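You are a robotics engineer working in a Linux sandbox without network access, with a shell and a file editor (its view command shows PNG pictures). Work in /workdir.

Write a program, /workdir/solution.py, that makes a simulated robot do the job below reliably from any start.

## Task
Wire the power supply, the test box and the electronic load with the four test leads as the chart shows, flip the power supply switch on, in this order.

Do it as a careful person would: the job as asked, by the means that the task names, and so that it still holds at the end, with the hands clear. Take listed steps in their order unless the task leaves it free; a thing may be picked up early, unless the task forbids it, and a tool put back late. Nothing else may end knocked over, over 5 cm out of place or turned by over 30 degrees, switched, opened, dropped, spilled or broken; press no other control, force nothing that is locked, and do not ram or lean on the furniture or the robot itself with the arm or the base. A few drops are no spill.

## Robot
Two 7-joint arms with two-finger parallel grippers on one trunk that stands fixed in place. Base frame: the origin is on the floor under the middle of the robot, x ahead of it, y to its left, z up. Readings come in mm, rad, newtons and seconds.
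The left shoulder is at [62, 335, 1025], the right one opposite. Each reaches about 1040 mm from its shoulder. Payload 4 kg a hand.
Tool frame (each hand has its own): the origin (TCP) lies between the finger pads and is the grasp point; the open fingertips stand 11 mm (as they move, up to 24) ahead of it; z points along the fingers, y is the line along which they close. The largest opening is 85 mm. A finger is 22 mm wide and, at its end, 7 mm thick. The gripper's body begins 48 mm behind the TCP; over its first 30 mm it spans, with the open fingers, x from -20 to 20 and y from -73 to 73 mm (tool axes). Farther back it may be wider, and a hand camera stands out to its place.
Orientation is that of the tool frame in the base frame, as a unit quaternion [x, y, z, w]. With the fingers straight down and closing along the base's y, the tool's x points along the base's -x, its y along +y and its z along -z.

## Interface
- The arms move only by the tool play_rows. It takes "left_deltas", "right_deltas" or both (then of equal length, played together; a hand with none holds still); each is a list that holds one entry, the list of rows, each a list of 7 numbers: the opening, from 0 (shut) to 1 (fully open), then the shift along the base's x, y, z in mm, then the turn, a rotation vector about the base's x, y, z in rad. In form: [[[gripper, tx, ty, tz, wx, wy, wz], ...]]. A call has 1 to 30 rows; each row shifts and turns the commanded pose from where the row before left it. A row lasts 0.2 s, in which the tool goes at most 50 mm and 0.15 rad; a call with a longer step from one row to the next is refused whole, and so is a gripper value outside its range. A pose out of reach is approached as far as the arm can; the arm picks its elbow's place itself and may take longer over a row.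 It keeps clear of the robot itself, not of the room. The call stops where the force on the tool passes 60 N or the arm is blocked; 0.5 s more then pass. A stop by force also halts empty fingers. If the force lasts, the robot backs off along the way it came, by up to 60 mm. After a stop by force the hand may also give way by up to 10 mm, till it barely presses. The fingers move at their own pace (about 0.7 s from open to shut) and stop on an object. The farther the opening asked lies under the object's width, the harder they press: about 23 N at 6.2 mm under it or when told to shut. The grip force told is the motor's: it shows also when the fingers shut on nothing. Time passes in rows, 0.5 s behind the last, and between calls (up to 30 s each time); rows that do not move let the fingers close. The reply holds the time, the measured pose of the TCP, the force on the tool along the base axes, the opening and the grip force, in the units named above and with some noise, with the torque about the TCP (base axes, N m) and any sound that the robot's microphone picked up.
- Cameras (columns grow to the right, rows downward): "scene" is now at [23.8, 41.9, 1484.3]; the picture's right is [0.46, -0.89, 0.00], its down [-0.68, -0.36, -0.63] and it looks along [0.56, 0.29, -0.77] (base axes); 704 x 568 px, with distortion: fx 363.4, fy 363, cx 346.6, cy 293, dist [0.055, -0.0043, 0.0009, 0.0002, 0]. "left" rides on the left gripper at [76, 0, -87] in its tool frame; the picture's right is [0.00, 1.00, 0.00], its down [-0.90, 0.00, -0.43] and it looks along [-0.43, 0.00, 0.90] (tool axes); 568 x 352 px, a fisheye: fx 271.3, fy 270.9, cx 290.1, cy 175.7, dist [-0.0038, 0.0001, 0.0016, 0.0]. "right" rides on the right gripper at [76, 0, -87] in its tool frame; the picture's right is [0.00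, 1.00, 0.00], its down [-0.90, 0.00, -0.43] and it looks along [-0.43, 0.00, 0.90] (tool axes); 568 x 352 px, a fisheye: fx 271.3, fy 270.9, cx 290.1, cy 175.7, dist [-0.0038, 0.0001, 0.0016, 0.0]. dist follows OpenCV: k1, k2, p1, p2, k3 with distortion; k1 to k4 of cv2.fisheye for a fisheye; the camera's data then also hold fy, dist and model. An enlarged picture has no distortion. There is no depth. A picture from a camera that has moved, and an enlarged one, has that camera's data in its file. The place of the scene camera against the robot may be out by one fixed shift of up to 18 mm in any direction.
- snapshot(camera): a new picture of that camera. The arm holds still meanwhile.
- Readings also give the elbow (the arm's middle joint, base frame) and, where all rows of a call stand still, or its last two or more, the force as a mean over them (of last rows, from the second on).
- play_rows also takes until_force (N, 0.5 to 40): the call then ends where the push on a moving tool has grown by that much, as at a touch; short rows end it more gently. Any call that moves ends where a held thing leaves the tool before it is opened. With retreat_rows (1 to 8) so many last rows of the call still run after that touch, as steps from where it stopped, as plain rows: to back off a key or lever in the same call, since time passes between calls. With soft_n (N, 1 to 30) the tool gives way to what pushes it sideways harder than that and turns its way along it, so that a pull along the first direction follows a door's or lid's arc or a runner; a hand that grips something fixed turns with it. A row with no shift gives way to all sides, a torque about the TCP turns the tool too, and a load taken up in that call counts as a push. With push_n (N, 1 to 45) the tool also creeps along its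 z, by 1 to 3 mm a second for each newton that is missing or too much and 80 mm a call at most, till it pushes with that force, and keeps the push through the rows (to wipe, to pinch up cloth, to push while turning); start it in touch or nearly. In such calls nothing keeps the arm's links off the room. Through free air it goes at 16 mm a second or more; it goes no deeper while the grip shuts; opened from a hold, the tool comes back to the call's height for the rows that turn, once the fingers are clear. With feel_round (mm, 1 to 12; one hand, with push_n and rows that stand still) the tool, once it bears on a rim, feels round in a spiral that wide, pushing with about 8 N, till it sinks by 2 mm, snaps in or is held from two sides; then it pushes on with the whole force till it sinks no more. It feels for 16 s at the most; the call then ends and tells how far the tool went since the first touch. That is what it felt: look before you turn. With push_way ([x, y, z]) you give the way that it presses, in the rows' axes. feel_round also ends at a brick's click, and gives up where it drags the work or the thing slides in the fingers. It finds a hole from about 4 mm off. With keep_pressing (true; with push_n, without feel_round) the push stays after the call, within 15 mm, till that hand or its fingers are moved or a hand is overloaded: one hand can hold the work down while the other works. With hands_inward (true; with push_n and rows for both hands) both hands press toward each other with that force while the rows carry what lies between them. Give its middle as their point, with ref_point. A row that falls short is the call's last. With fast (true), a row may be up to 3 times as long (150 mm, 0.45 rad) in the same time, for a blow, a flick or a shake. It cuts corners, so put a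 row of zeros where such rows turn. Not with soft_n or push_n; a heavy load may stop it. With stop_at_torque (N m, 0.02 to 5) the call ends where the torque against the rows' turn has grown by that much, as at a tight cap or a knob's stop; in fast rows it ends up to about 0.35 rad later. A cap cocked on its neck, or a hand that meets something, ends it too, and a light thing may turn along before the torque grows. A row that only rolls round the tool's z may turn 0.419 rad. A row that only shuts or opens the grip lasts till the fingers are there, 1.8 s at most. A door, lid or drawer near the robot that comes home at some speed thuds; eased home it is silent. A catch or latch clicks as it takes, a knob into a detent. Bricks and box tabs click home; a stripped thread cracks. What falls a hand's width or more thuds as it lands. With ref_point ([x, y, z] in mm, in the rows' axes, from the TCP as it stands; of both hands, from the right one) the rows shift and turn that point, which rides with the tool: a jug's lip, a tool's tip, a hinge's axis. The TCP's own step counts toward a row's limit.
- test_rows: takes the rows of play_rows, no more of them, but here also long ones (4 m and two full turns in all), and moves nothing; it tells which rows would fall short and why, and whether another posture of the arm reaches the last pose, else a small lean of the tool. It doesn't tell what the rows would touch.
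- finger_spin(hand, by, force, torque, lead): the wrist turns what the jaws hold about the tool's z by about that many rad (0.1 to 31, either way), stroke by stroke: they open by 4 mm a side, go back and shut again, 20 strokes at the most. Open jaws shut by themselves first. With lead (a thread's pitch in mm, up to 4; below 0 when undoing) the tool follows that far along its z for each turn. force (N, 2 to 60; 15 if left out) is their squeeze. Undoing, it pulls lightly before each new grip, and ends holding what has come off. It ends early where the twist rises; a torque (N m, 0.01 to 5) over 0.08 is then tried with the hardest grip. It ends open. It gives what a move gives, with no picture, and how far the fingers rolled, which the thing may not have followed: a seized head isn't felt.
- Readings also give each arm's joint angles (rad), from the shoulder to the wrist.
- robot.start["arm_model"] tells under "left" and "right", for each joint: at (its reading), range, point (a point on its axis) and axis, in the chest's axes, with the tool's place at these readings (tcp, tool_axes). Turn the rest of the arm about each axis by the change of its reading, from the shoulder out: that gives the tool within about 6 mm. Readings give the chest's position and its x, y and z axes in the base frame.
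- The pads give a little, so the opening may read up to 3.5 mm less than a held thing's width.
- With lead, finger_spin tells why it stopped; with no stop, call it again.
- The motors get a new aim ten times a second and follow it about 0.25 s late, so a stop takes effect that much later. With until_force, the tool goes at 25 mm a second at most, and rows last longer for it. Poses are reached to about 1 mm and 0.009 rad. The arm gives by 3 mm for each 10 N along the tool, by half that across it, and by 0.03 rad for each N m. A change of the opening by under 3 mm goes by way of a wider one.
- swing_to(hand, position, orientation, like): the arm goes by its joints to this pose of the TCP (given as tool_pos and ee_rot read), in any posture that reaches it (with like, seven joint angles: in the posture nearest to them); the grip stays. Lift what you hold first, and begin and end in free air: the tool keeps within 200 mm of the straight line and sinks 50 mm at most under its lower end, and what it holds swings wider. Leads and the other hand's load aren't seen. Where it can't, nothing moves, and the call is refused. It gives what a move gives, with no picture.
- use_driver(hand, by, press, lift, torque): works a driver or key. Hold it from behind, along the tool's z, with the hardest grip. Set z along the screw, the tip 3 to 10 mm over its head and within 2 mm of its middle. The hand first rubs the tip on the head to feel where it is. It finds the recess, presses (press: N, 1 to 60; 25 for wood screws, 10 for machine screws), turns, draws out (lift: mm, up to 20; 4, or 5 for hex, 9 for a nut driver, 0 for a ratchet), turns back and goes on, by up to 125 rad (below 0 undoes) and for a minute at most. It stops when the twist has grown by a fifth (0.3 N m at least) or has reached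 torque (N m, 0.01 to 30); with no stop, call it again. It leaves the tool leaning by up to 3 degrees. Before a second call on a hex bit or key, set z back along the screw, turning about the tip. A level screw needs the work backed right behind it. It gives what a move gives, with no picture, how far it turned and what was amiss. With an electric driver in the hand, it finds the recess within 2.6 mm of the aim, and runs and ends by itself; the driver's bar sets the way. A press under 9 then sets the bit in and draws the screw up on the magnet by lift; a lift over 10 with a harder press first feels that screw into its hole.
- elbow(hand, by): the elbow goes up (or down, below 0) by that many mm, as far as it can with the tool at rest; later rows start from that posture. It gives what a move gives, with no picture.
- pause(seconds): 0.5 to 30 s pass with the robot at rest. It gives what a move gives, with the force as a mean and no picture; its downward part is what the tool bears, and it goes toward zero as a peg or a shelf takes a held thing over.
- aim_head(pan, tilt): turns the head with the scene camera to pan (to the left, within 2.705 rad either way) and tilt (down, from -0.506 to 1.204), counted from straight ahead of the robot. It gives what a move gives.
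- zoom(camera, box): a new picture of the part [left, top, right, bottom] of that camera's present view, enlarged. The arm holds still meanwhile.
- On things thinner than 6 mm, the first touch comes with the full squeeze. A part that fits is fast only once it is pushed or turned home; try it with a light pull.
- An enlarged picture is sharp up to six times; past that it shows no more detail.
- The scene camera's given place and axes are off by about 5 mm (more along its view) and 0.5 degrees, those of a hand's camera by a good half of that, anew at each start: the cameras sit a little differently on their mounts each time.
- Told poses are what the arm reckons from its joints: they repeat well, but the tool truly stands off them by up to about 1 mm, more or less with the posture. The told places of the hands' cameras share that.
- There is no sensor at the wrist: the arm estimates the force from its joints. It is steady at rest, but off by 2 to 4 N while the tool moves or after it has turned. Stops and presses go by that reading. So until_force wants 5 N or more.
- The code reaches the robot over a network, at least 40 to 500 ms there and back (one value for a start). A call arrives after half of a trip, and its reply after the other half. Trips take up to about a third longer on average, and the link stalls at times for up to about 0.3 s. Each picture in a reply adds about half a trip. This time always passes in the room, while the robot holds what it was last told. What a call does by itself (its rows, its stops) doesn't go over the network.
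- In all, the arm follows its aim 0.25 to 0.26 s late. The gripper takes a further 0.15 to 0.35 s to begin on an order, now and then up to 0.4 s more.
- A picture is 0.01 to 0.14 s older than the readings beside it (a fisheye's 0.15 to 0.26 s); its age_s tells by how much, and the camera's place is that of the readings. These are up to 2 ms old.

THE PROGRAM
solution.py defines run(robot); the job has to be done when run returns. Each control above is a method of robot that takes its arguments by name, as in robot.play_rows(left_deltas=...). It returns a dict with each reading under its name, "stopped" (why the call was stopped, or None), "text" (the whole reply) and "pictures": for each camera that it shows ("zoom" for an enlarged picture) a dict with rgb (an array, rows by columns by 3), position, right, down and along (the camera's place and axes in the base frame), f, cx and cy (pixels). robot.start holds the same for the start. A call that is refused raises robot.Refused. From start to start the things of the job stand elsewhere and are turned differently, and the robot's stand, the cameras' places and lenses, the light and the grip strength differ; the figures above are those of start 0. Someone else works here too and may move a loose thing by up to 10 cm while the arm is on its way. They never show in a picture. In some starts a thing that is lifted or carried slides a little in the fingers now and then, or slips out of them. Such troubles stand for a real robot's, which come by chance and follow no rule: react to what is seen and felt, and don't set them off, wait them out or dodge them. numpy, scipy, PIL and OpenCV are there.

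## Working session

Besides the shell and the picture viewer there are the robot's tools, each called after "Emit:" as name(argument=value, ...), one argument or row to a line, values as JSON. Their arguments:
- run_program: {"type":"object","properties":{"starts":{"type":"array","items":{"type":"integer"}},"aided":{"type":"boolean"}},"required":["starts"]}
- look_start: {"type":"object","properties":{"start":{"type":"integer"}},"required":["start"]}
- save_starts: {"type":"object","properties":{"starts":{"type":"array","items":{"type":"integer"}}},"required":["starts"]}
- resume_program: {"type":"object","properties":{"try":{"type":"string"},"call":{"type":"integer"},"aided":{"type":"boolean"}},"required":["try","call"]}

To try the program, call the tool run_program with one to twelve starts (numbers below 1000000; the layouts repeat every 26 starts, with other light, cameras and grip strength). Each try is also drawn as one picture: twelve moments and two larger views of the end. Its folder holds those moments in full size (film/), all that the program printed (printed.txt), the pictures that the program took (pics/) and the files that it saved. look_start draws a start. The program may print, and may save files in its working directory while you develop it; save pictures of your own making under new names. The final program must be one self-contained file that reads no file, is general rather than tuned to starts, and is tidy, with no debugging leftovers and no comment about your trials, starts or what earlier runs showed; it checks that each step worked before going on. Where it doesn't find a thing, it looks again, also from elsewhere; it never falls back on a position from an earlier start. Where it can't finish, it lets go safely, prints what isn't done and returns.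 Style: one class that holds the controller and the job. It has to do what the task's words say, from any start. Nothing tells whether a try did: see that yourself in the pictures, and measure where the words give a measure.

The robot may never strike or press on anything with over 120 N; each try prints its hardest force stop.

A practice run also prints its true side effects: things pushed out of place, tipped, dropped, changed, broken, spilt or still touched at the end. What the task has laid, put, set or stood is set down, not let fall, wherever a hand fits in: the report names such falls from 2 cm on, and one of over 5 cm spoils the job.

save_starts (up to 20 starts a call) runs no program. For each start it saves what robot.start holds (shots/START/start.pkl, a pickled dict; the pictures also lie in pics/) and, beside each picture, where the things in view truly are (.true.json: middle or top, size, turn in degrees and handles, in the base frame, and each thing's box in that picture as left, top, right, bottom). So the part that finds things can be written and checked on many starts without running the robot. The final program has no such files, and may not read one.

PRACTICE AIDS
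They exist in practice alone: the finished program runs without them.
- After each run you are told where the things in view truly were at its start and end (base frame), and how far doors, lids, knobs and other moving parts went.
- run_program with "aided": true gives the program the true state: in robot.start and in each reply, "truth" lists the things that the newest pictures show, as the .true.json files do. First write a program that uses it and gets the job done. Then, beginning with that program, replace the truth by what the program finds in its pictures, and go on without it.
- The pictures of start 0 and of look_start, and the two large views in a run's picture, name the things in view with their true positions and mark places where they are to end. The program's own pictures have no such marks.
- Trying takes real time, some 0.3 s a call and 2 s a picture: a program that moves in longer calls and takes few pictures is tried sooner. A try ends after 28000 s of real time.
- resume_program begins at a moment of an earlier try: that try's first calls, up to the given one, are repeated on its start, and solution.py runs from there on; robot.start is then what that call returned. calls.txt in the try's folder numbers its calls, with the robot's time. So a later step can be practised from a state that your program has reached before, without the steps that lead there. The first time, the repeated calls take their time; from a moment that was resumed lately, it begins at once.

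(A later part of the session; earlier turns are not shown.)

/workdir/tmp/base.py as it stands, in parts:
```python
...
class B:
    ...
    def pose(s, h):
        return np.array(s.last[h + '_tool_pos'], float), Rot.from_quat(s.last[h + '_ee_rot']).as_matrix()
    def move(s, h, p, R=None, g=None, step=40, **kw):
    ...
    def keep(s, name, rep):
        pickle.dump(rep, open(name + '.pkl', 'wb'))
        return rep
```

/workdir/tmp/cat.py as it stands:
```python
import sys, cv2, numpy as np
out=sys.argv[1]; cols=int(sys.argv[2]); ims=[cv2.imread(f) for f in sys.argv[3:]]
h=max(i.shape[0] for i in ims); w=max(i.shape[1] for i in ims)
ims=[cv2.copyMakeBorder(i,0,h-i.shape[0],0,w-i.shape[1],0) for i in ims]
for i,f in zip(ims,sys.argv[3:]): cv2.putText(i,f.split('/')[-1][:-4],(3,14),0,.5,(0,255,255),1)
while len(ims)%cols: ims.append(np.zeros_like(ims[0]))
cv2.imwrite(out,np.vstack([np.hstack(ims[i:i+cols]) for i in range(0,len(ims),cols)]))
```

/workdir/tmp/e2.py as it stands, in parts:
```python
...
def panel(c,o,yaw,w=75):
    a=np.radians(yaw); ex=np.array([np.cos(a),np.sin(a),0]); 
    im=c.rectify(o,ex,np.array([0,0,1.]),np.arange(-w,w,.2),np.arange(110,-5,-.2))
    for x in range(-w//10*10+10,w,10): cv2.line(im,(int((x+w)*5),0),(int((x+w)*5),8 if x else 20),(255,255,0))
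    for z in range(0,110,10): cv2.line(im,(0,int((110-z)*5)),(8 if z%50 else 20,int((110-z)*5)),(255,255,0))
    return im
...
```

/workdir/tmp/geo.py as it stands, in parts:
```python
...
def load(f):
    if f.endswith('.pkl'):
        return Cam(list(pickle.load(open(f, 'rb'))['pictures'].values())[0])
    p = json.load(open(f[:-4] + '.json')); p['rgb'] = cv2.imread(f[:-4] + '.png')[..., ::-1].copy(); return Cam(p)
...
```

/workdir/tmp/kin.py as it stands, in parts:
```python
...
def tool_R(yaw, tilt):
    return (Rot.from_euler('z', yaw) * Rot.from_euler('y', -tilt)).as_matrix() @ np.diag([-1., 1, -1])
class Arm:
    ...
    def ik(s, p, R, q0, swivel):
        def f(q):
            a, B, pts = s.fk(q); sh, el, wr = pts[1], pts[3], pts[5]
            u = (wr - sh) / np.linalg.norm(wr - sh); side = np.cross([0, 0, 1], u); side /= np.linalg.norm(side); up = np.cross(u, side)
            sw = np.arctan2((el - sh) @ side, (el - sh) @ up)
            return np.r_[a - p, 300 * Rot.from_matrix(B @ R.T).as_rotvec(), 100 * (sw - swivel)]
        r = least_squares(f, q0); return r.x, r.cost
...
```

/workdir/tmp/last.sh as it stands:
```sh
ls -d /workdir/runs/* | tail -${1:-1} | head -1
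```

```bash
cd /workdir; cat tmp/base.py > solution.py; sed -n '3p;6,21p' tmp/kin.py >> solution.py; cat >> solution.py <<'E'

def run(robot):
    b = B(robot)
    np.set_printoptions(precision=2, suppress=True, linewidth=150)
    import builtins, time; pr = builtins.print
    def mv(h, p, R, **k):
        builtins.print = lambda *a: None
        r = b.move(h, p, R, **k); builtins.print = pr
        e = np.array(r[h + '_tool_pos']) - p
        print(h, p, 'err', e, round(Rot.from_matrix(b.pose(h)[1] @ R.T).magnitude(), 3), np.array(r[h + '_joint angles']), r[h + '_elbow'], r['time'])
    for h, sg in (('left', 1), ('right', -1)):
        a = Arm(robot.start, h)
        p = np.array([400, sg * 420, 1020.]); R = tool_R(0, np.radians(20))
        q, c = a.ik(p, R, np.array([-.5, .8, -.8, 1.8, -1.8, -.8, -1.2]), sg * np.radians(35))
        print(q, c)
        b.last = robot.swing_to(hand=h, position=[float(x) for x in p], orientation=[float(x) for x in Rot.from_matrix(R).as_quat()], like=[float(x) for x in q])
        b.cmd[h] = (p, R); print([l for l in b.last['text'].split('\n') if h in l or 'time' in l or ':' not in l])
    robot.snapshot(camera='scene')
    for h, sg in (('left', 1), ('right', -1)):
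        for p, yaw in [((500, 200), 0), ((500, 200), -60), ((500, 200), -110), ((500, 200), 0), ((500, 200), 60), ((500, 200), 100), ((580, 250), 0), ((580, 50), 0), ((580, -50), 0), ((580, -50), -40), ((580, -50), 40), ((400, 200), 0), ((580, 250), 0)]:
            print(yaw, end=' ')
            mv(h, np.array([p[0], sg * p[1], 880.]), tool_R(sg * np.radians(yaw), np.radians(20)))
        robot.snapshot(camera='scene')
        if h == 'left':
            for i, (p, yaw, t) in enumerate([((570, 250, 830), 0, 30), ((600, 270, 830), -50, 30), ((600, 220, 830), 50, 30), ((600, 250, 900), 0, 5)]):
                mv(h, np.array(p), tool_R(np.radians(yaw), np.radians(t)))
                b.keep('k%d' % i, robot.zoom(camera=h, box=[160, 100, 420, 350]))
        mv(h, np.array([400, sg * 420, 1020.]), tool_R(0, np.radians(20)))
E
```

```text
(no output)
```

Emit:
run_program(
  starts=[3],
  aided=true,
)

```text
start 3: the program crashed; ended at 0 s after 0 calls; force stops 0; side effects: none; picture: runs/009_start3/film.png
truly, at the start (base frame, mm): black test lead middle [443.0, 320.0, 743.0]; black plug middle [549.0, 307.0, 746.0], turned -114.0 degrees; black plug middle [529.0, 248.0, 746.0], turned -114.0 degrees; red test lead middle [473.0, 199.0, 743.0]; red plug middle [586.0, 201.0, 746.0], turned -104.0 degrees; red plug middle [563.0, 143.0, 746.0], turned -104.0 degrees; blue test lead middle [447.0, 25.0, 743.0]; blue plug middle [552.0, 40.0, 746.0], turned -99.0 degrees; blue plug middle [546.0, -22.0, 746.0], turned -99.0 degrees; yellow test lead middle [440.0, -124.0, 743.0]; yellow plug middle [549.0, -99.0, 746.0], turned -93.0 degrees; yellow plug middle [540.0, -160.0, 746.0], turned -93.0 degrees; power supply switch middle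 [640.0, 317.0, 782.0], turned to -12.0 degrees (shut -12.0, open 12.0); electronic load middle [706.0, -130.0, 792.0], turned -89.0 degrees; new tip middle [485.0, 455.0, 783.0], turned -90.0 degrees; burnt tip middle [565.0, 455.0, 783.0], turned -90.0 degrees
truly, at the end (base frame, mm): black test lead middle [443.0, 320.0, 743.0]; black plug middle [549.0, 307.0, 746.0], turned -114.0 degrees; black plug middle [529.0, 248.0, 746.0], turned -114.0 degrees; red test lead middle [473.0, 199.0, 743.0]; red plug middle [586.0, 201.0, 746.0], turned -104.0 degrees; red plug middle [563.0, 143.0, 746.0], turned -104.0 degrees; blue test lead middle [447.0, 25.0, 743.0]; blue plug middle [552.0, 40.0, 746.0], turned -99.0 degrees; blue plug middle [546.0, -22.0, 746.0], turned -99.0 degrees; yellow test lead middle [440.0, -124.0, 743.0]; yellow plug middle [549.0, -99.0, 746.0], turned -93.0 degrees; yellow plug middle [540.0, -160.0, 746.0], turned -93.0 degrees; power supply switch middle [640.0, 317.0, 782.0], turned to -12.0 degrees (shut -12.0, open 12.0); electronic load middle [706.0, -130.0, 792.0], turned -89.0 degrees; new tip middle [485.0, 455.0, 783.0], turned -90.0 degrees; burnt tip middle [565.0, 455.0, 783.0], turned -90.0 degrees
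truly, parts that move: power supply switch turns from -12 (shut) to 12 (open) degrees: -12 at the start, -12 to -12 on the way, -12 at the end
Traceback (most recent call last):
  File "solution.py", line 57, in run
    q, c = a.ik(p, R, np.array([-.5, .8, -.8, 1.8, -1.8, -.8, -1.2]), sg * np.radians(35))
    ^^^^
TypeError: cannot unpack non-iterable NoneType object
```

```bash
cd /workdir; cat $(sh tmp/last.sh)/printed.txt | cut -c1-330; cd $(sh tmp/last.sh)/pics; python3 ../../../tmp/cat.py /workdir/tmp/a.png 3 $(ls *.png | tail -n +4 | head -6)
```

```text
Traceback (most recent call last):
  File "solution.py", line 57, in run
    q, c = a.ik(p, R, np.array([-.5, .8, -.8, 1.8, -1.8, -.8, -1.2]), sg * np.radians(35))
    ^^^^
TypeError: cannot unpack non-iterable NoneType objectTraceback (most recent call last):
  File "/workdir/runs/009_start3/pics/../../../tmp/cat.py", line 3, in <module>
    h=max(i.shape[0] for i in ims); w=max(i.shape[1] for i in ims)
ValueError: max() iterable argument is empty
```

View /workdir/tmp/a.png

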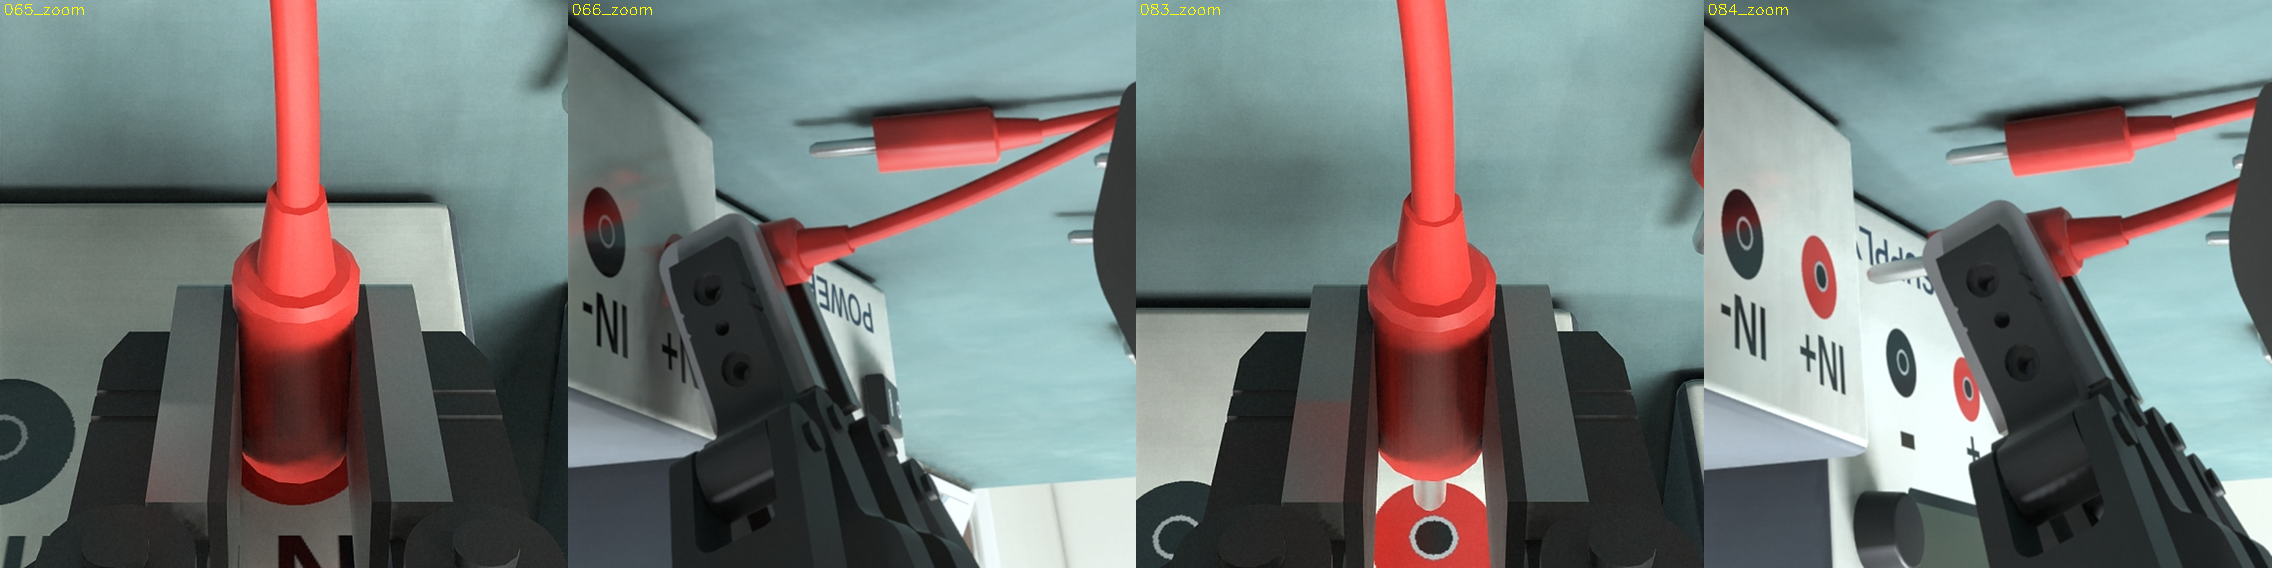

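```bash
cd /workdir; sed -i 's/^            return np.r_\[a - p, 300.*/&\n        r = least_squares(f, q0); return r.x, r.cost/' solution.py
```

```text
(no output)
```

Emit:
run_program(
  starts=[3],
  aided=true,
)

```text
start 3: the program ran to its end; ended at 103 s after 41 calls; force stops 0; side effects: none; picture: runs/010_start3/film.png
truly, at the start (base frame, mm): black test lead middle [443.0, 320.0, 743.0]; black plug middle [549.0, 307.0, 746.0], turned -114.0 degrees; black plug middle [529.0, 248.0, 746.0], turned -114.0 degrees; red test lead middle [473.0, 199.0, 743.0]; red plug middle [586.0, 201.0, 746.0], turned -104.0 degrees; red plug middle [563.0, 143.0, 746.0], turned -104.0 degrees; blue test lead middle [447.0, 25.0, 743.0]; blue plug middle [552.0, 40.0, 746.0], turned -99.0 degrees; blue plug middle [546.0, -22.0, 746.0], turned -99.0 degrees; yellow test lead middle [440.0, -124.0, 743.0]; yellow plug middle [549.0, -99.0, 746.0], turned -93.0 degrees; yellow plug middle [540.0, -160.0, 746.0], turned -93.0 degrees; power supply switch middle [640.0, 317.0, 782.0], turned to -12.0 degrees (shut -12.0, open 12.0); electronic load middle [706.0, -130.0, 792.0], turned -89.0 degrees; new tip middle [485.0, 455.0, 783.0], turned -90.0 degrees; burnt tip middle [565.0, 455.0, 783.0], turned -90.0 degrees
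truly, at the end (base frame, mm): black test lead middle [443.0, 320.0, 743.0]; black plug middle [549.0, 307.0, 746.0], turned -114.0 degrees; black plug middle [529.0, 248.0, 746.0], turned -114.0 degrees; red test lead middle [473.0, 199.0, 743.0]; red plug middle [586.0, 201.0, 746.0], turned -104.0 degrees; red plug middle [563.0, 143.0, 746.0], turned -104.0 degrees; blue test lead middle [447.0, 25.0, 743.0]; blue plug middle [552.0, 40.0, 746.0], turned -99.0 degrees; blue plug middle [546.0, -22.0, 746.0], turned -99.0 degrees; yellow test lead middle [440.0, -124.0, 743.0]; yellow plug middle [549.0, -99.0, 746.0], turned -93.0 degrees; yellow plug middle [540.0, -160.0, 746.0], turned -93.0 degrees; power supply switch middle [640.0, 317.0, 782.0], turned to -12.0 degrees (shut -12.0, open 12.0); new tip middle [485.0, 455.0, 783.0], turned -90.0 degrees; screw terminal middle [490.0, -475.0, 757.0], turned 90.0 degrees; burnt tip middle [565.0, 455.0, 783.0], turned -90.0 degrees
truly, parts that move: power supply switch turns from -12 (shut) to 12 (open) degrees: -12 at the start, -12 to -12 on the way, -12 at the end

0 left [580. 250. 880.] err [ 0.  -1.1 -0.2] 0.003 [-0.34  0.65 -0.8   1.85 -2.17 -0.67 -1.01] [294.1, 420.1, 1362.9] 54.0
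left [570 250 830] err [-0.2 -0.7  0.4] 0.005 [-0.08  0.61 -0.42  2.11 -1.38 -0.34 -1.89] [298.1, 355.0, 1371.0] 55.8
left [600 270 830] err [-2.5  1.1 -0.1] 0.008 [-0.23  0.68 -0.14  1.85 -0.84  0.47 -1.41] [315.1, 395.8, 1352.9] 58.2
left [600 220 830] err [-0.3 -0.9  0.3] 0.007 [ 0.42  0.75 -0.09  1.66 -2.29 -0.8  -1.99] [323.8, 216.9, 1331.9] 62.2
left [600 250 900] err [-0.1 -1.2  0.3] 0.003 [-0.23  0.73 -0.68  1.45 -2.61 -1.05 -0.56] [328.9, 399.0, 1340.9] 65.0
left [ 400.  420. 1020.] err [-0.7 -1.4  0.6] 0.005 [-2.08  0.22 -1.89  2.06 -2.95 -0.81  0.1 ] [5.1, 400.0, 1436.0] 68.5
0 right [ 500. -200.  880.] err [-0.3 -0.2  0.3] 0.002 [-0.24  0.54 -0.84  2.05 -2.1  -0.64 -1.3 ] [265.1, -387.1, 1388.0] 70.7
-60 right [ 500. -200.  880.] err [ 0.1 -0.9  0. ] 0.006 [-0.69  0.89 -1.32  1.95 -2.18 -0.8   0.02] [303.1, -543.0, 1294.8] 73.1
-110 right [ 500. -200.  880.] err [0.5 0.  0.5] 0.005 [-0.62  1.18 -1.51  1.64 -2.25 -1.28  0.99] [366.9, -563.9, 1193.1] 75.3
0 right [ 500. -200.  880.] err [ 0.3 -0.1  0.3] 0.005 [-0.22  0.53 -0.81  2.05 -2.12 -0.62 -1.29] [261.0, -382.0, 1390.9] 79.2
60 right [ 500. -200.  880.] err [ 0.9 -0.2  0.1] 0.005 [ 0.15  0.61 -0.55  1.77 -2.36 -1.03 -2.15] [297.0, -299.9, 1371.2] 81.6
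100 right [ 500. -200.  880.] err [ 0.  -0.5 -0.4] 0.005 [ 0.22  0.72 -0.42  1.52 -2.59 -1.26 -2.58] [328.9, -277.0, 1344.1] 83.4
0 right [ 580. -250.  880.] err [-0.3  0.1 -0.6] 0.003 [-0.35  0.66 -0.83  1.85 -2.15 -0.69 -1.03] [295.0, -425.1, 1360.9] 87.0
0 right [580. -50. 880.] err [-0.4  0.6  0. ] 0.006 [ 0.16  0.78 -0.76  1.57 -2.15 -0.92 -1.31] [350.1, -291.0, 1327.0] 88.6
0 right [580.  50. 880.] err [-0.1  0.2 -0.5] 0.005 [ 0.38  0.89 -0.73  1.32 -2.17 -1.05 -1.33] [364.0, -216.2, 1293.1] 89.8
-40 right [580.  50. 880.] err [-0.5  0.2  0.1] 0.002 [ 0.13  0.94 -0.99  1.42 -2.12 -0.92 -0.61] [396.0, -296.1, 1276.0] 91.6
40 right [580.  50. 880.] err [-0.2  0.6  0.4] 0.006 [ 0.57  0.98 -0.56  1.01 -2.31 -1.35 -1.85] [356.2, -148.0, 1262.1] 94.6
0 right [ 400. -200.  880.] err [0.  1.3 0.3] 0.004 [-0.13  0.33 -0.79  2.31 -2.11 -0.51 -1.5 ] [192.1, -353.9, 1424.0] 97.6
0 right [ 580. -250.  880.] err [-0.7  0.4  0.1] 0.003 [-0.34  0.65 -0.8   1.85 -2.17 -0.67 -1.02] [292.9, -420.1, 1363.9] 99.9
right [ 400. -420. 1020.] err [ 0.2  1.4 -0.1] 0.002 [-1.82  0.43 -1.87  2.07 -2.61 -0.9  -0.27] [5.1, -488.9, 1410.9] 103.2
```

```bash
cd /workdir; head -12 $(sh tmp/last.sh)/printed.txt | cut -c1-430; cd $(sh tmp/last.sh)/pics; python3 ../../../tmp/cat.py /workdir/tmp/a.png 3 $(ls *.png | tail -n +4 | head -6)
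```

```text
[-1.82  0.44 -1.87  2.06 -2.6  -0.91 -0.28] 2.291347797682063e-25
['time: 11.1', 'left_tool_pos: [400.6, 419.9, 1020.2]', 'left_ee_rot: [0.001, 0.985, 0.0, 0.175]', 'left_force: [-0.6, 0.2, 0.1]', 'left_ft_torque: [-0.05, -0.13, -0.15]', 'left_grip_width: 85.3', 'left_grasp_force: 0.1', 'left_joint angles: [-1.796, 0.466, -1.881, 2.066, -2.56, -0.925, -0.325]', 'left_elbow: [5.9, 506.0, 1403.1]']
[-1.82  0.44 -1.87  2.06 -2.6  -0.91 -0.28] 4.9862426320024786e-26
['time: 20.6', 'right_tool_pos: [399.8, -420.2, 1019.7]', 'right_ee_rot: [0.001, 0.985, 0.0, 0.173]', 'right_force: [2.5, 1.1, 0.5]', 'right_ft_torque: [-0.19, 0.43, -0.11]', 'right_grip_width: 85.3', 'right_grasp_force: 0.0', 'right_joint angles: [-1.799, 0.459, -1.876, 2.065, -2.571, -0.923, -0.314]', 'right_elbow: [6.0, -503.2, 1405.0]']
0 left [500. 200. 880.] err [-0.3  0.  -0.2] 0.005 [-0.23  0.54 -0.84  2.05 -2.1  -0.64 -1.31] [265.0, 386.0, 1387.8] 23.0
-60 left [500. 200. 880.] err [0.  0.2 0. ] 0.003 [-0.68  0.89 -1.32  1.94 -2.18 -0.8   0.02] [303.0, 541.8, 1295.1] 25.4
-110 left [500. 200. 880.] err [ 0.2  0.4 -0.1] 0.006 [-0.62  1.19 -1.52  1.64 -2.24 -1.29  0.98] [368.9, 565.1, 1188.1] 27.6
0 left [500. 200. 880.] err [0.1 0.  0.4] 0.003 [-0.22  0.53 -0.81  2.05 -2.12 -0.63 -1.29] [262.0, 383.1, 1390.1] 31.4
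60 left [500. 200. 880.] err [0.1 0.5 0.4] 0.005 [ 0.15  0.61 -0.55  1.77 -2.36 -1.03 -2.15] [297.0, 299.9, 1371.2] 33.8
100 left [500. 200. 880.] err [0.1 0.1 0.6] 0.003 [ 0.22  0.71 -0.42  1.52 -2.59 -1.27 -2.58] [327.9, 275.9, 1344.0] 35.6
0 left [580. 250. 880.] err [-0.4 -0.5  0. ] 0.004 [-0.36  0.66 -0.83  1.85 -2.15 -0.69 -1.02] [294.9, 426.0, 1361.1] 39.2
0 left [580.  50. 880.] err [-0.5 -0.6  0.2] 0.002 [ 0.15  0.78 -0.76  1.57 -2.15 -0.91 -1.31] [350.1, 292.9, 1327.0] 41.0
```

View /workdir/tmp/a.png

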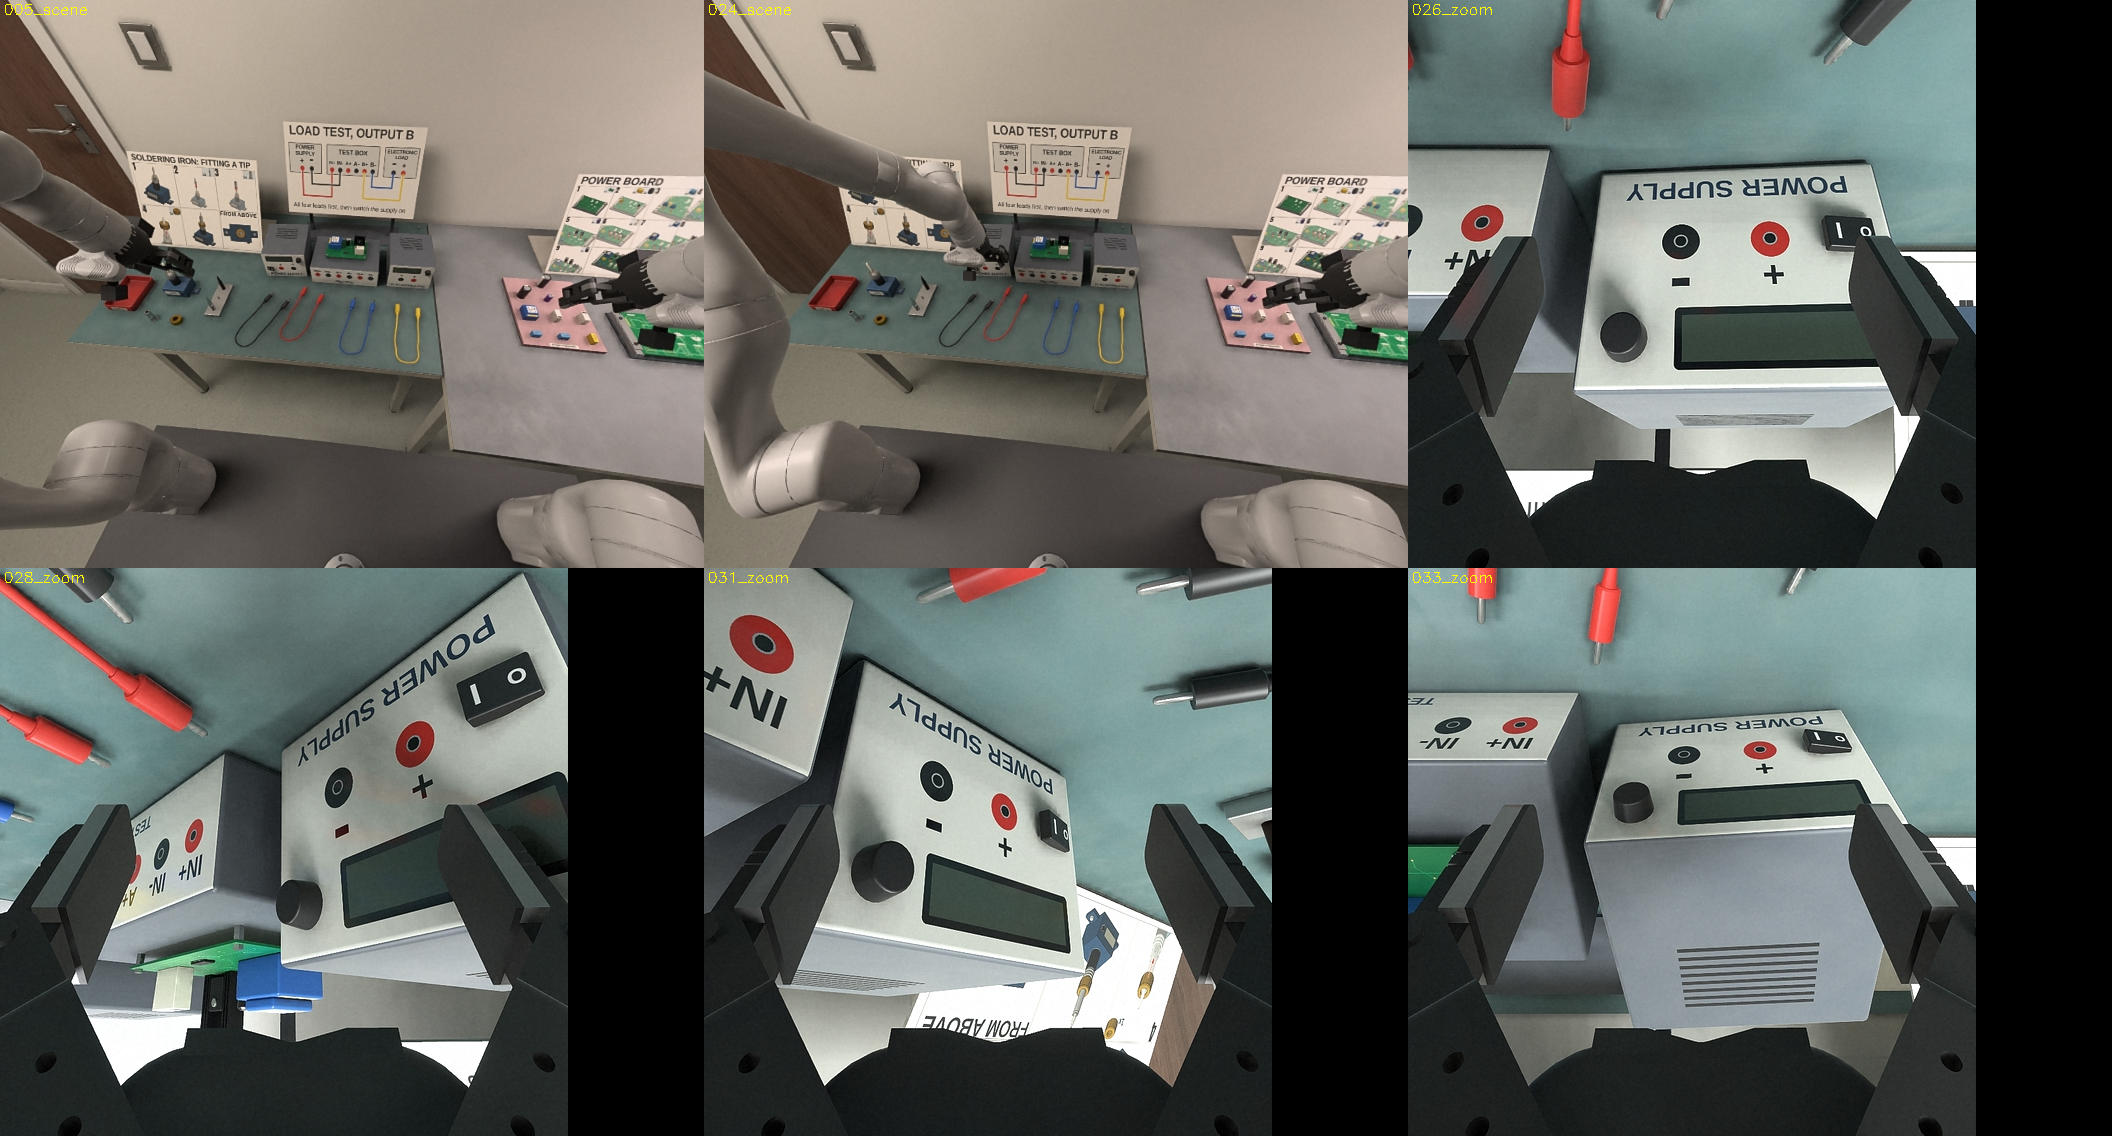

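```bash
cd /workdir; cat > tmp/e4.py <<'E'
import sys; sys.path.insert(0,'tmp')
from geo import *
from scipy import ndimage
from scipy.optimize import least_squares
from scipy.spatial.transform import Rotation as Rot
np.set_printoptions(precision=2, suppress=True, linewidth=150)
def dots(rgb, size):
    im=cv2.GaussianBlur(rgb.astype(np.float32),(0,0),.7)
    k=int(size*1.6)|1
    white=cv2.morphologyEx(im,cv2.MORPH_CLOSE,np.ones((k,k),np.uint8))
    rel=im/(white+1)
    m=(rel.min(2)<.55).astype(np.uint8)
    out=[]
    for cn in cv2.findContours(m,cv2.RETR_LIST,cv2.CHAIN_APPROX_NONE)[0]:
        if len(cn)<12: continue
        (x,y),(a,b),t=cv2.fitEllipse(cn)
        if not(.3*size<b<1.6*size and a>.3*b) or cv2.contourArea(cn)<.93*np.pi*a*b/4: continue
        out.append((x,y,a,b))
    return np.array(out)
D='runs/010_start3/'
cams=[load(D+f'k{i}.pkl') for i in range(4)]
obs=[{'m':(272,241),'p':(362,238),'i':(74,222),'k':(215,332)},{'m':(338,219),'p':(414,176),'i':(194,267),'j':(161,286),'k':(292,334)},{'m':(232,212),'p':(299,243),'i':(58,75),'k':(174,305)},{'m':(275,186),'p':(352,181),'i':(112,156),'j':(45,157),'k':(224,229)}]
for c,o in zip(cams,obs):
    d=dots(c.rgb,50)
    for n in o:
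        if n=='k': continue
        e=np.linalg.norm(d[:,:2]-o[n],axis=1)
        if e.min()<4: o[n]=d[d[:,3]==d[e<4][:,3].max()][0,:2]
        else: print('miss',n)
names='mpijk'
def f(x):
    r=[]
    for c,o in zip(cams,obs):
        R=c.R@Rot.from_rotvec(x[3:6]).as_matrix(); p=c.p+c.R@x[:3]
        for n,uv in o.items():
            q=(x[6+3*names.index(n):][:3]-p)@R
            r+=list((q[:2]/q[2]*c.f+c.c-uv)*(.2 if n=='k' else 1))
    return np.r_[r,x[:3]/4*.5,x[3:6]/.006*.5]
x=least_squares(f,np.r_[np.zeros(6),[640,250,782]*5]).x
print(x[:3],np.degrees(x[3:6]),f(x)); P=x[6:].reshape(-1,3); print(P)
a=np.radians(-86); ex=np.array([np.cos(a),np.sin(a),0]); ey=np.array([-np.sin(a),np.cos(a),0])
for n,p in zip(names,P): print(n,(p-[716,274,740])@np.array([ex,ey,[0,0,1]]).T)
print(np.linalg.norm(P[0]-P[1]),np.linalg.norm(P[2]-P[3]))
E
python3 tmp/e4.py
```

```text
[-1.43 -0.09 -4.99] [-0.34  0.12 -0.39] [ 0.2   1.31  0.18  1.39  0.35  0.92 -0.55  0.88 -0.24 -0.39 -0.28 -0.3  -0.21 -1.08 -0.12 -0.07  0.48  0.11  0.07 -0.87  0.02 -1.13 -0.1   0.03
  0.9  -1.08  0.16  0.16  0.35  0.17 -0.48 -0.27  0.04  0.12 -0.35  0.68 -0.18 -0.01 -0.62 -0.49  0.18 -0.56]
[[648.78 243.36 780.88]
 [645.4  283.49 780.72]
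 [631.2  159.61 781.11]
 [631.11 126.26 782.34]
 [645.27 220.24 823.14]]
m [ 25.87 -69.2   40.88]
p [-14.39 -69.76  40.72]
i [108.2  -92.58  41.11]
j [141.46 -94.99  42.34]
k [ 48.7  -74.31  83.14]
40.26870576563604 33.366468917595924
```

```bash
mkdir -p /workdir/src; cd /workdir/src; cat > p0_head.py <<'E'
"""Wire the power supply, the test box and the electronic load as the chart shows, then switch the supply on.

Lengths are in mm and angles in rad, in the robot's base frame. A plug's pose is the middle of its barrel's
front face and the way its pin points. A panel's pose is its leftmost socket and the heading into the panel.
"""
import itertools
from types import SimpleNamespace

import cv2
import numpy as np
from scipy.optimize import least_squares
from scipy.spatial.transform import Rotation

UP = np.array([0.0, 0.0, 1.0])
SIDE = {"left": 1, "right": -1}

# The ten sockets from left to right, as on the chart: instrument, place along its panel, red or not, label.
SOCKETS = [("supply", 0, True, "+"), ("supply", 40, False, "-"),
           ("box", 0, True, "IN+"), ("box", 34, False, "IN-"), ("box", 68, True, "A+"),
           ("box", 102, False, "A-"), ("box", 136, True, "B+"), ("box", 170, False, "B-"),
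           ("load", 0, False, "-"), ("load", 40, True, "+")]
HOUSINGS = {"supply": (-54, 82, 104), "box": (-23, 193, 122), "load": (-42, 94, 104)}  # from, to, height
SOCKET_HEIGHT, SOCKET_RADIUS = 42.0, 8.5
UNDER_KNOB = 1           # the socket next to the supply's knob
ROCKER = -34.0           # the rocker's pivot along the supply's panel
PIN, BARREL, BOOT, PLUG_RADIUS = 16.0, 26.0, 12.0, 6.5

CAMERA_PLACE = np.array([76.0, 0.0, -87.0])
CAMERA_SLANT = 0.445     # between the hand camera's view and the fingers
TILT = np.radians(20)    # the fingers slant forward so that the hand stays off the panels


class Failed(Exception):
    """A step did not work."""


def unit(v):
    return v / np.linalg.norm(v, axis=-1, keepdims=True)


def wrap(angle):
    return (angle + np.pi) % (2 * np.pi) - np.pi


def level_axes(yaw):
    """Columns: ahead, to the left and up, for a heading."""
    return Rotation.from_euler("z", yaw).as_matrix()


def tool_axes(yaw, tilt, lean=0.0):
    """Fingers down and slanted toward the heading, the camera behind them, the wrist leaned to the left."""
    return Rotation.from_euler("ZXY", [yaw, -lean, -tilt]).as_matrix() @ np.diag([-1.0, 1.0, -1.0])


def panel_point(panel, along, out=0.0, up=0.0):
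    """The point so far to the right of a panel's first socket, in front of it and above it."""
    return panel.origin + level_axes(panel.yaw) @ np.array([-out, -along, up])


def project(view, points):
    """Pixels of points in a view."""
    q = (np.asarray(points, float) - view.place) @ view.axes
    if view.model == "fisheye":
        radius = np.linalg.norm(q[..., :2], axis=-1, keepdims=True) + 1e-9
        t = np.arctan2(radius, q[..., 2:])
        flat = q[..., :2] / radius * t * (1 + sum(k * t ** (2 * i + 2) for i, k in enumerate(view.dist)))
    else:
        flat = q[..., :2] / np.maximum(q[..., 2:], 1e-3)
    return flat * view.focal + view.centre


def rays(view, pixels):
    """Unit directions through pixels of a view."""
    flat = (np.asarray(pixels, float) - view.centre) / view.focal
    if view.model == "fisheye":
        flat = cv2.fisheye.undistortPoints(flat.reshape(-1, 1, 2), np.eye(3), view.dist).reshape(flat.shape)
    return unit(np.concatenate([flat, np.ones_like(flat[..., :1])], -1) @ view.axes.T)


def on_plane(view, pixels, point, normal):
    d = rays(view, pixels)
    return view.place + d * (((point - view.place) @ normal) / (d @ normal))[..., None]


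def pick(image, pixels):
    """Values of an image at an array of pixels; nan outside it."""
    pixels = np.asarray(pixels, np.float32)
    grid = pixels.reshape(-1, pixels.shape[-2], 2)
    values = cv2.remap(image, grid, None, cv2.INTER_LINEAR, borderValue=(np.nan,) * 4)
    return values.reshape(pixels.shape[:-1] + image.shape[2:])


def disc(diameter):
    return cv2.getStructuringElement(cv2.MORPH_ELLIPSE, (int(diameter) | 1,) * 2)


def find_dots(view, size):
    """Round red or black marks on a light ground, about size pixels across; also the view's ink (1 = ground)."""
    image = cv2.GaussianBlur(view.rgb, (0, 0), 0.6)
    ground = cv2.morphologyEx(image, cv2.MORPH_CLOSE, np.ones((int(1.7 * size) | 1,) * 2, np.uint8))
    ink = (image + 1) / (ground + 1)
    dots = []
    for level in (0.55, 0.45, 0.65):
        mask = (ink.min(2) < level).astype(np.uint8)
        _, labels, stats, _ = cv2.connectedComponentsWithStats(1 - mask, connectivity=4)
        mask[stats[labels, cv2.CC_STAT_AREA] < 0.2 * size ** 2] = 1
        mask = cv2.morphologyEx(mask, cv2.MORPH_OPEN, disc(0.3 * size))
        for outline in cv2.findContours(mask, cv2.RETR_LIST, cv2.CHAIN_APPROX_NONE)[0]:
            if len(outline) < 14:
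                continue
            centre, (short, long), turn = cv2.fitEllipse(outline)
            fill = cv2.contourArea(outline) / (np.pi * short * long / 4 + 1e-6)
            if not (0.4 * size < long < 1.6 * size and short > 0.35 * long and fill > 0.9):
                continue
            if any(np.linalg.norm(d.pixel - centre) < long / 2 for d in dots):
                continue
            a = np.linspace(0, 2 * np.pi, 16, endpoint=False)
            rim = np.c_[(short + 1) * np.cos(a), (long + 1) * np.sin(a)] / 2 @ level_axes(np.radians(turn))[:2, :2].T
            inner, face, outer = (np.median(pick(ink, centre + k * rim), 0) for k in (0.08, 0.65, 1.4))
            if face[1] < 0.55 and outer.min() > 0.7:
                dots.append(SimpleNamespace(pixel=np.array(centre), size=long, red=face[0] > 1.8 * face[1] + 0.05,
                                            hollow=inner[0] < 0.75 * face[0]))
    return dots, ink


def find_rows(view, dots):
    """All runs of six evenly spaced dots on a line that go red, black, red, black, red, black."""
    if len(dots) < 6:
        return []
    q = rays(view, [d.pixel for d in dots]) @ view.axes
    flat = q[:, :2] / q[:, 2:] * view.focal
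    red = np.array([d.red for d in dots])
    rows = []
    for first, second in itertools.product(np.flatnonzero(red), np.flatnonzero(~red)):
        row = [first, second]
        if not 1.1 < np.linalg.norm(dots[first].pixel - dots[second].pixel) / dots[first].size < 3.2:
            continue
        while len(row) < 6:
            step = flat[row[-1]] - flat[row[-2]]
            off = (flat - flat[row[-1]] - step) @ np.array([step, [-step[1], step[0]]]).T / (step @ step)
            miss = np.hypot(off[:, 0] / 0.3, off[:, 1] / 0.1) + (red == red[row[-1]])
            if miss.min() >= 1:
                break
            row.append(miss.argmin())
        if len(row) == 6:
            rows.append([dots[i] for i in row])
    return rows


def find_panels(view, size):
    """The poses of those instruments whose sockets a view shows; the test box has to be among them."""
    dots, _ = find_dots(view, size)
    rows = [r for r in find_rows(view, dots) if sum(d.hollow for d in r[::2]) >= 2]
    if len(rows) != 1:
        return {}
    pixels = np.array([d.pixel for d in rows[0]])
    places = [s[1] for s in SOCKETS if s[0] == "box"]
    ends = on_plane(view, pixels[[0, -1]], view.place - UP, UP) - view.place
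    ends *= places[-1] / np.linalg.norm(ends[1] - ends[0])

    def pose(x):
        return SimpleNamespace(origin=x[:3], yaw=x[3])

    fit = least_squares(lambda x: (project(view, [panel_point(pose(x), a) for a in places]) - pixels).ravel(),
                        [*(view.place + ends[0]), np.arctan2(*(ends[1] - ends[0])[1::-1]) + np.pi / 2])
    if np.abs(fit.fun).max() > 0.15 * size:
        return {}
    panels = {"box": pose(fit.x)}
    spots = on_plane(view, [d.pixel for d in dots], fit.x[:3], UP)
    for i, j in itertools.permutations(range(len(dots)), 2):
        step = spots[j] - spots[i]
        yaw = np.arctan2(step[1], step[0]) + np.pi / 2
        deep, left, _ = (spots[i] - fit.x[:3]) @ level_axes(fit.x[3])
        if abs(np.linalg.norm(step) - 40) > 4 or abs(wrap(yaw - fit.x[3])) > 0.5 or abs(deep) > 100:
            continue
        if 70 < left < 300 and dots[i].red and dots[i].hollow and not dots[j].red:
            panels["supply"] = pose([spots[i][0], spots[i][1], spots[i][2], yaw] * np.ones(4))
        if 200 < -left < 430 and dots[j].red and dots[j].hollow and not dots[i].red:
            panels["load"] = pose([spots[i][0], spots[i][1], spots[i][2], yaw] * np.ones(4))
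    return panels


def read_chart(view, size):
    """The wiring that the chart in a view shows, as colour -> its two sockets; None if it is not readable."""
    dots, ink = find_dots(view, size)
    inks = {"red": (0.9, 0.2, 0.2), "yellow": (0.95, 0.8, 0.2), "blue": (0.2, 0.4, 0.9), "black": (0.2, 0.2, 0.2),
            None: (0.95, 0.95, 0.95)}
    for row in find_rows(view, dots):
        step = (row[-1].pixel - row[0].pixel) / 5
        frame = np.array([step, [-step[1], step[0]]])
        spots = [(d.pixel - row[0].pixel) @ frame.T / (step @ step) for d in dots]
        line = sorted((i for i, s in enumerate(spots) if abs(s[1]) < 0.2 and -5 < s[0] < 10), key=lambda i: spots[i][0])
        if [dots[i].red for i in line] != [s[2] for s in SOCKETS]:
            continue
        wiring = {}
        for socket, i in enumerate(line):
            paths = np.linspace(0.5, 1.3, 15)[:, None] * np.c_[np.linspace(-0.4, 0.4, 33), np.ones(33)][:, None]
            seen = np.nan_to_num(np.median(pick(ink, dots[i].pixel + paths @ frame), 1), nan=1.0)
            darkest = seen[seen.min(1).argmin()]
            colour = min(inks, key=lambda c: np.linalg.norm(darkest - inks[c]))
            if colour:
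                wiring.setdefault(colour, []).append(socket)
        if len(wiring) == 4 and all(len(ends) == 2 for ends in wiring.values()):
            return wiring
    return None


def socket_pixel(view, panel, along):
    """The exact pixel of a socket's middle, from the rim of its disc; None if the rim isn't where expected."""
    a = np.linspace(0, 2 * np.pi, 48, endpoint=False)
    spokes, radii = np.c_[np.cos(a), np.sin(a)], np.arange(5.0, 11.6, 0.1)
    across = np.array([-level_axes(panel.yaw)[:, 1], UP])
    middle = panel_point(panel, along)
    for _ in range(3):
        green = pick(view.rgb, project(view, middle + (spokes[:, None] * radii[:, None]) @ across))[..., 1]
        dark, light = green[:, :12].mean(1), np.max(green[:, 30:], 1)
        rise = green > ((dark + light) / 2)[:, None]
        good = (light > 1.6 * dark) & ~rise[:, 0]
        if good.sum() < 24:
            return None
        rim = spokes[good] * radii[rise[good].argmax(1)][:, None]
        fit = least_squares(lambda x: np.linalg.norm(rim - x[:2], axis=1) - x[2], [0, 0, SOCKET_RADIUS],
                            loss="cauchy", f_scale=0.2)
        middle = middle + fit.x[:2] @ across
    return project(view, middle) if (np.abs(fit.fun) < 0.4).sum() >= 30 and abs(fit.x[2] - SOCKET_RADIUS) < 1 else None

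E
cat > ../tmp/t.py <<'E'
import sys, glob, json, pickle, time, os
import numpy as np, cv2
from types import SimpleNamespace
np.set_printoptions(precision=2, suppress=True, linewidth=170)
src = ''.join(open(f).read() for f in sorted(glob.glob('/workdir/src/p*.py')))
exec(compile(src, 'core', 'exec'))
def mkview(p, mount=np.zeros(6)):
    u, _, vt = np.linalg.svd(np.array([p['right'], p['down'], p['along']], float).T); R = u @ vt
    return SimpleNamespace(rgb=np.asarray(p['rgb'], np.float32), place=np.array(p['position'], float) + R @ mount[:3], axes=R @ Rotation.from_rotvec(mount[3:]).as_matrix(),
        focal=np.array([p['f'], p.get('fy', p['f'])]), centre=np.array([p['cx'], p['cy']]), model=p.get('model'), dist=np.array(p.get('dist', []), float))
def ld(f, mount=np.zeros(6)):
    if f.endswith('.pkl'): return mkview(list(pickle.load(open(f, 'rb'))['pictures'].values())[0], mount)
    p = json.load(open(f[:-4] + '.json')); p['rgb'] = cv2.imread(f[:-4] + '.png')[..., ::-1].copy(); return mkview(p, mount)
def save(f, rgb): cv2.imwrite(f, np.ascontiguousarray(np.nan_to_num(rgb)[..., ::-1]).clip(0, 255).astype(np.uint8))
def grid(ims, cols):
    h = max(i.shape[0] for i in ims); w = max(i.shape[1] for i in ims)
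    ims = [cv2.copyMakeBorder(np.nan_to_num(i).astype(np.float32), 0, h - i.shape[0], 0, w - i.shape[1], 0) for i in ims]
    while len(ims) % cols: ims.append(np.zeros_like(ims[0]))
    return np.vstack([np.hstack(ims[i:i + cols]) for i in range(0, len(ims), cols)])
E
cd ..; cat > tmp/e5.py <<'E'
exec(open('/workdir/tmp/t.py').read())
D='runs/004_start3/'
for n in ['z2','z3','l1']:
    v=ld(D+n+'.pkl'); t=time.time()
    size=17*v.focal[0]/(950 if n[0]=='z' else 260)
    P=find_panels(v,size); print(n,size,P,time.time()-t)
    for name,al,_,l in SOCKETS:
        if name in P: print(name,l,socket_pixel(v,P[name],al),project(v,panel_point(P[name],al)))
v=ld(D+'z1.pkl'); print(read_chart(v,17*v.focal[0]/950), find_panels(v,17*v.focal[0]/950))
E
python3 tmp/e5.py
```

```text
z2 18.19178947368421 {'box': namespace(origin=array([634.1 , 166.3 , 790.67]), yaw=np.float64(0.002699585628868503)), 'load': namespace(origin=array([640.82, -99.11, 790.67]), yaw=np.float64(0.015152007644956056)), 'supply': namespace(origin=array([648.61, 289.11, 790.67]), yaw=np.float64(0.07917285135476071))} 0.12760448455810547
supply + [109.04 330.81] [109.03 330.81]
supply - [152.14 331.61] [152.12 331.62]
box IN+ [237.53 352.98] [237.57 352.88]
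box IN- [274.65 355.83] [274.64 355.74]
box A+ [311.88 358.65] [311.88 358.61]
box A- [349.26 361.5 ] [349.29 361.5 ]
box B+ [386.92 364.4 ] [386.88 364.41]
box B- [424.76 367.29] [424.65 367.32]
load - [531.44 370.54] [531.5 370.5]
load + [576.55 373.67] [576.54 373.54]
z3 16.570526315789472 {'box': namespace(origin=array([633.53, 166.31, 791.64]), yaw=np.float64(0.0031042203803515285)), 'load': namespace(origin=array([640.21, -98.93, 791.64]), yaw=np.float64(0.0158384848575579)), 'supply': namespace(origin=array([648.11, 288.98, 791.64]), yaw=np.float64(0.07487276330260784))} 0.08658623695373535
supply + [193.8 101.7] [193.65 101.57]
supply - [233.03 102.37] [232.93 102.44]
box IN+ [310.84 121.9 ] [310.72 121.74]
box IN- [344.59 124.44] [344.53 124.34]
box A+ [378.55 127.  ] [378.49 126.95]
box A- [412.65 129.67] [412.62 129.57]
box B+ [446.89 132.3 ] [446.9  132.21]
box B- [481.33 134.88] [481.34 134.86]
load - [578.52 137.88] [578.62 137.83]
load + [619.61 140.73] [619.69 140.58]
l1 17.738846153846154 {'box': namespace(origin=array([631.17, 160.18, 779.75]), yaw=np.float64(0.0019154393570343508)), 'supply': namespace(origin=array([644.82, 282.37, 779.75]), yaw=np.float64(0.08382165135792397))} 0.061803340911865234
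supply + [292.15 205.51] [292.27 205.56]
supply - [248.86 207.15] [248.62 207.21]
box IN+ [160.08 196.36] [160.14 196.65]
box IN- [130.68 195.69] [130.73 195.88]
box A+ [105.03 194.96] [105.05 195.04]
box A- [ 82.75 194.1 ] [ 82.8  194.19]
box B+ [ 63.44 193.33] [ 63.59 193.35]
box B- [ 46.8  192.63] [ 46.97 192.55]
{'red': [0, 2], 'black': [1, 3], 'yellow': [6, 9], 'blue': [7, 8]} {}
```

```bash
cd /workdir; cat > tmp/e6.py <<'E'
exec(open('/workdir/tmp/t.py').read())
M=np.r_[-1.43,-.09,-4.99,np.radians([-.34,.12,-.39])]
def contours(view, F, d, s):
    PIN,BAR,BOOT,R,ch,r1,r2,rp=s
    u=view.place-F; u=unit(u-d*(u@d)); w=np.cross(d,u)
    def arc(t,r,a0,a1,n=12):
        a=np.radians(np.linspace(a0,a1,n))[:,None]; return F+d*t+r*(np.cos(a)*u+np.sin(a)*w)
    def line(t0,r0,t1,r1,sg,n=8):
        k=np.linspace(0,1,n)[:,None]; return F+d*(t0+(t1-t0)*k)+sg*w*(r0+(r1-r0)*k)
    out=[arc(0,R,-75,75),arc(-BAR+ch,R,-130,130,24),arc(-BAR,R-ch,-120,120,20),arc(-BAR,r1,-70,70),arc(-BAR-BOOT,r2,-130,130)]
    for sg in (1,-1): out+=[line(-BAR-2,r1-.2,-BAR-BOOT+1,r2+.1,sg),line(PIN-6,rp,PIN-rp,rp,sg,4),line(-3,R,-BAR+2,R,sg)]
    c=F+d*(PIN-rp); v=unit(c-view.place); e=np.cross(w,v); e*=np.sign(e@d); a=np.radians(np.linspace(-70,70,7))[:,None]
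    out.append(c+rp*(np.cos(a)*e+np.sin(a)*w))
    return out
ims=[]
for f,F,yaw in [('runs/006_start3/a4.pkl',[594.2,160,782.5],0),('runs/005_start3/a3.pkl',[573.5,140,746.5],-14)]:
    v=ld(f,M); im=cv2.resize(v.rgb,None,fx=2,fy=2,interpolation=cv2.INTER_CUBIC)
    im2=im.copy()
    for c in contours(v,np.array(F),level_axes(np.radians(yaw))[:,0],(16,26,12,6.5,1,4,2.8,2)):
        for p in project(v,c): cv2.circle(im2,tuple(np.round(p*2+.5).astype(int).tolist()),2,(0,255,0),-1)
    ims+=[im[350:,400:780],im2[350:,400:780]]
save('tmp/a.png',grid(ims,4))
E
python3 tmp/e6.py
```

```text
(no output)
```

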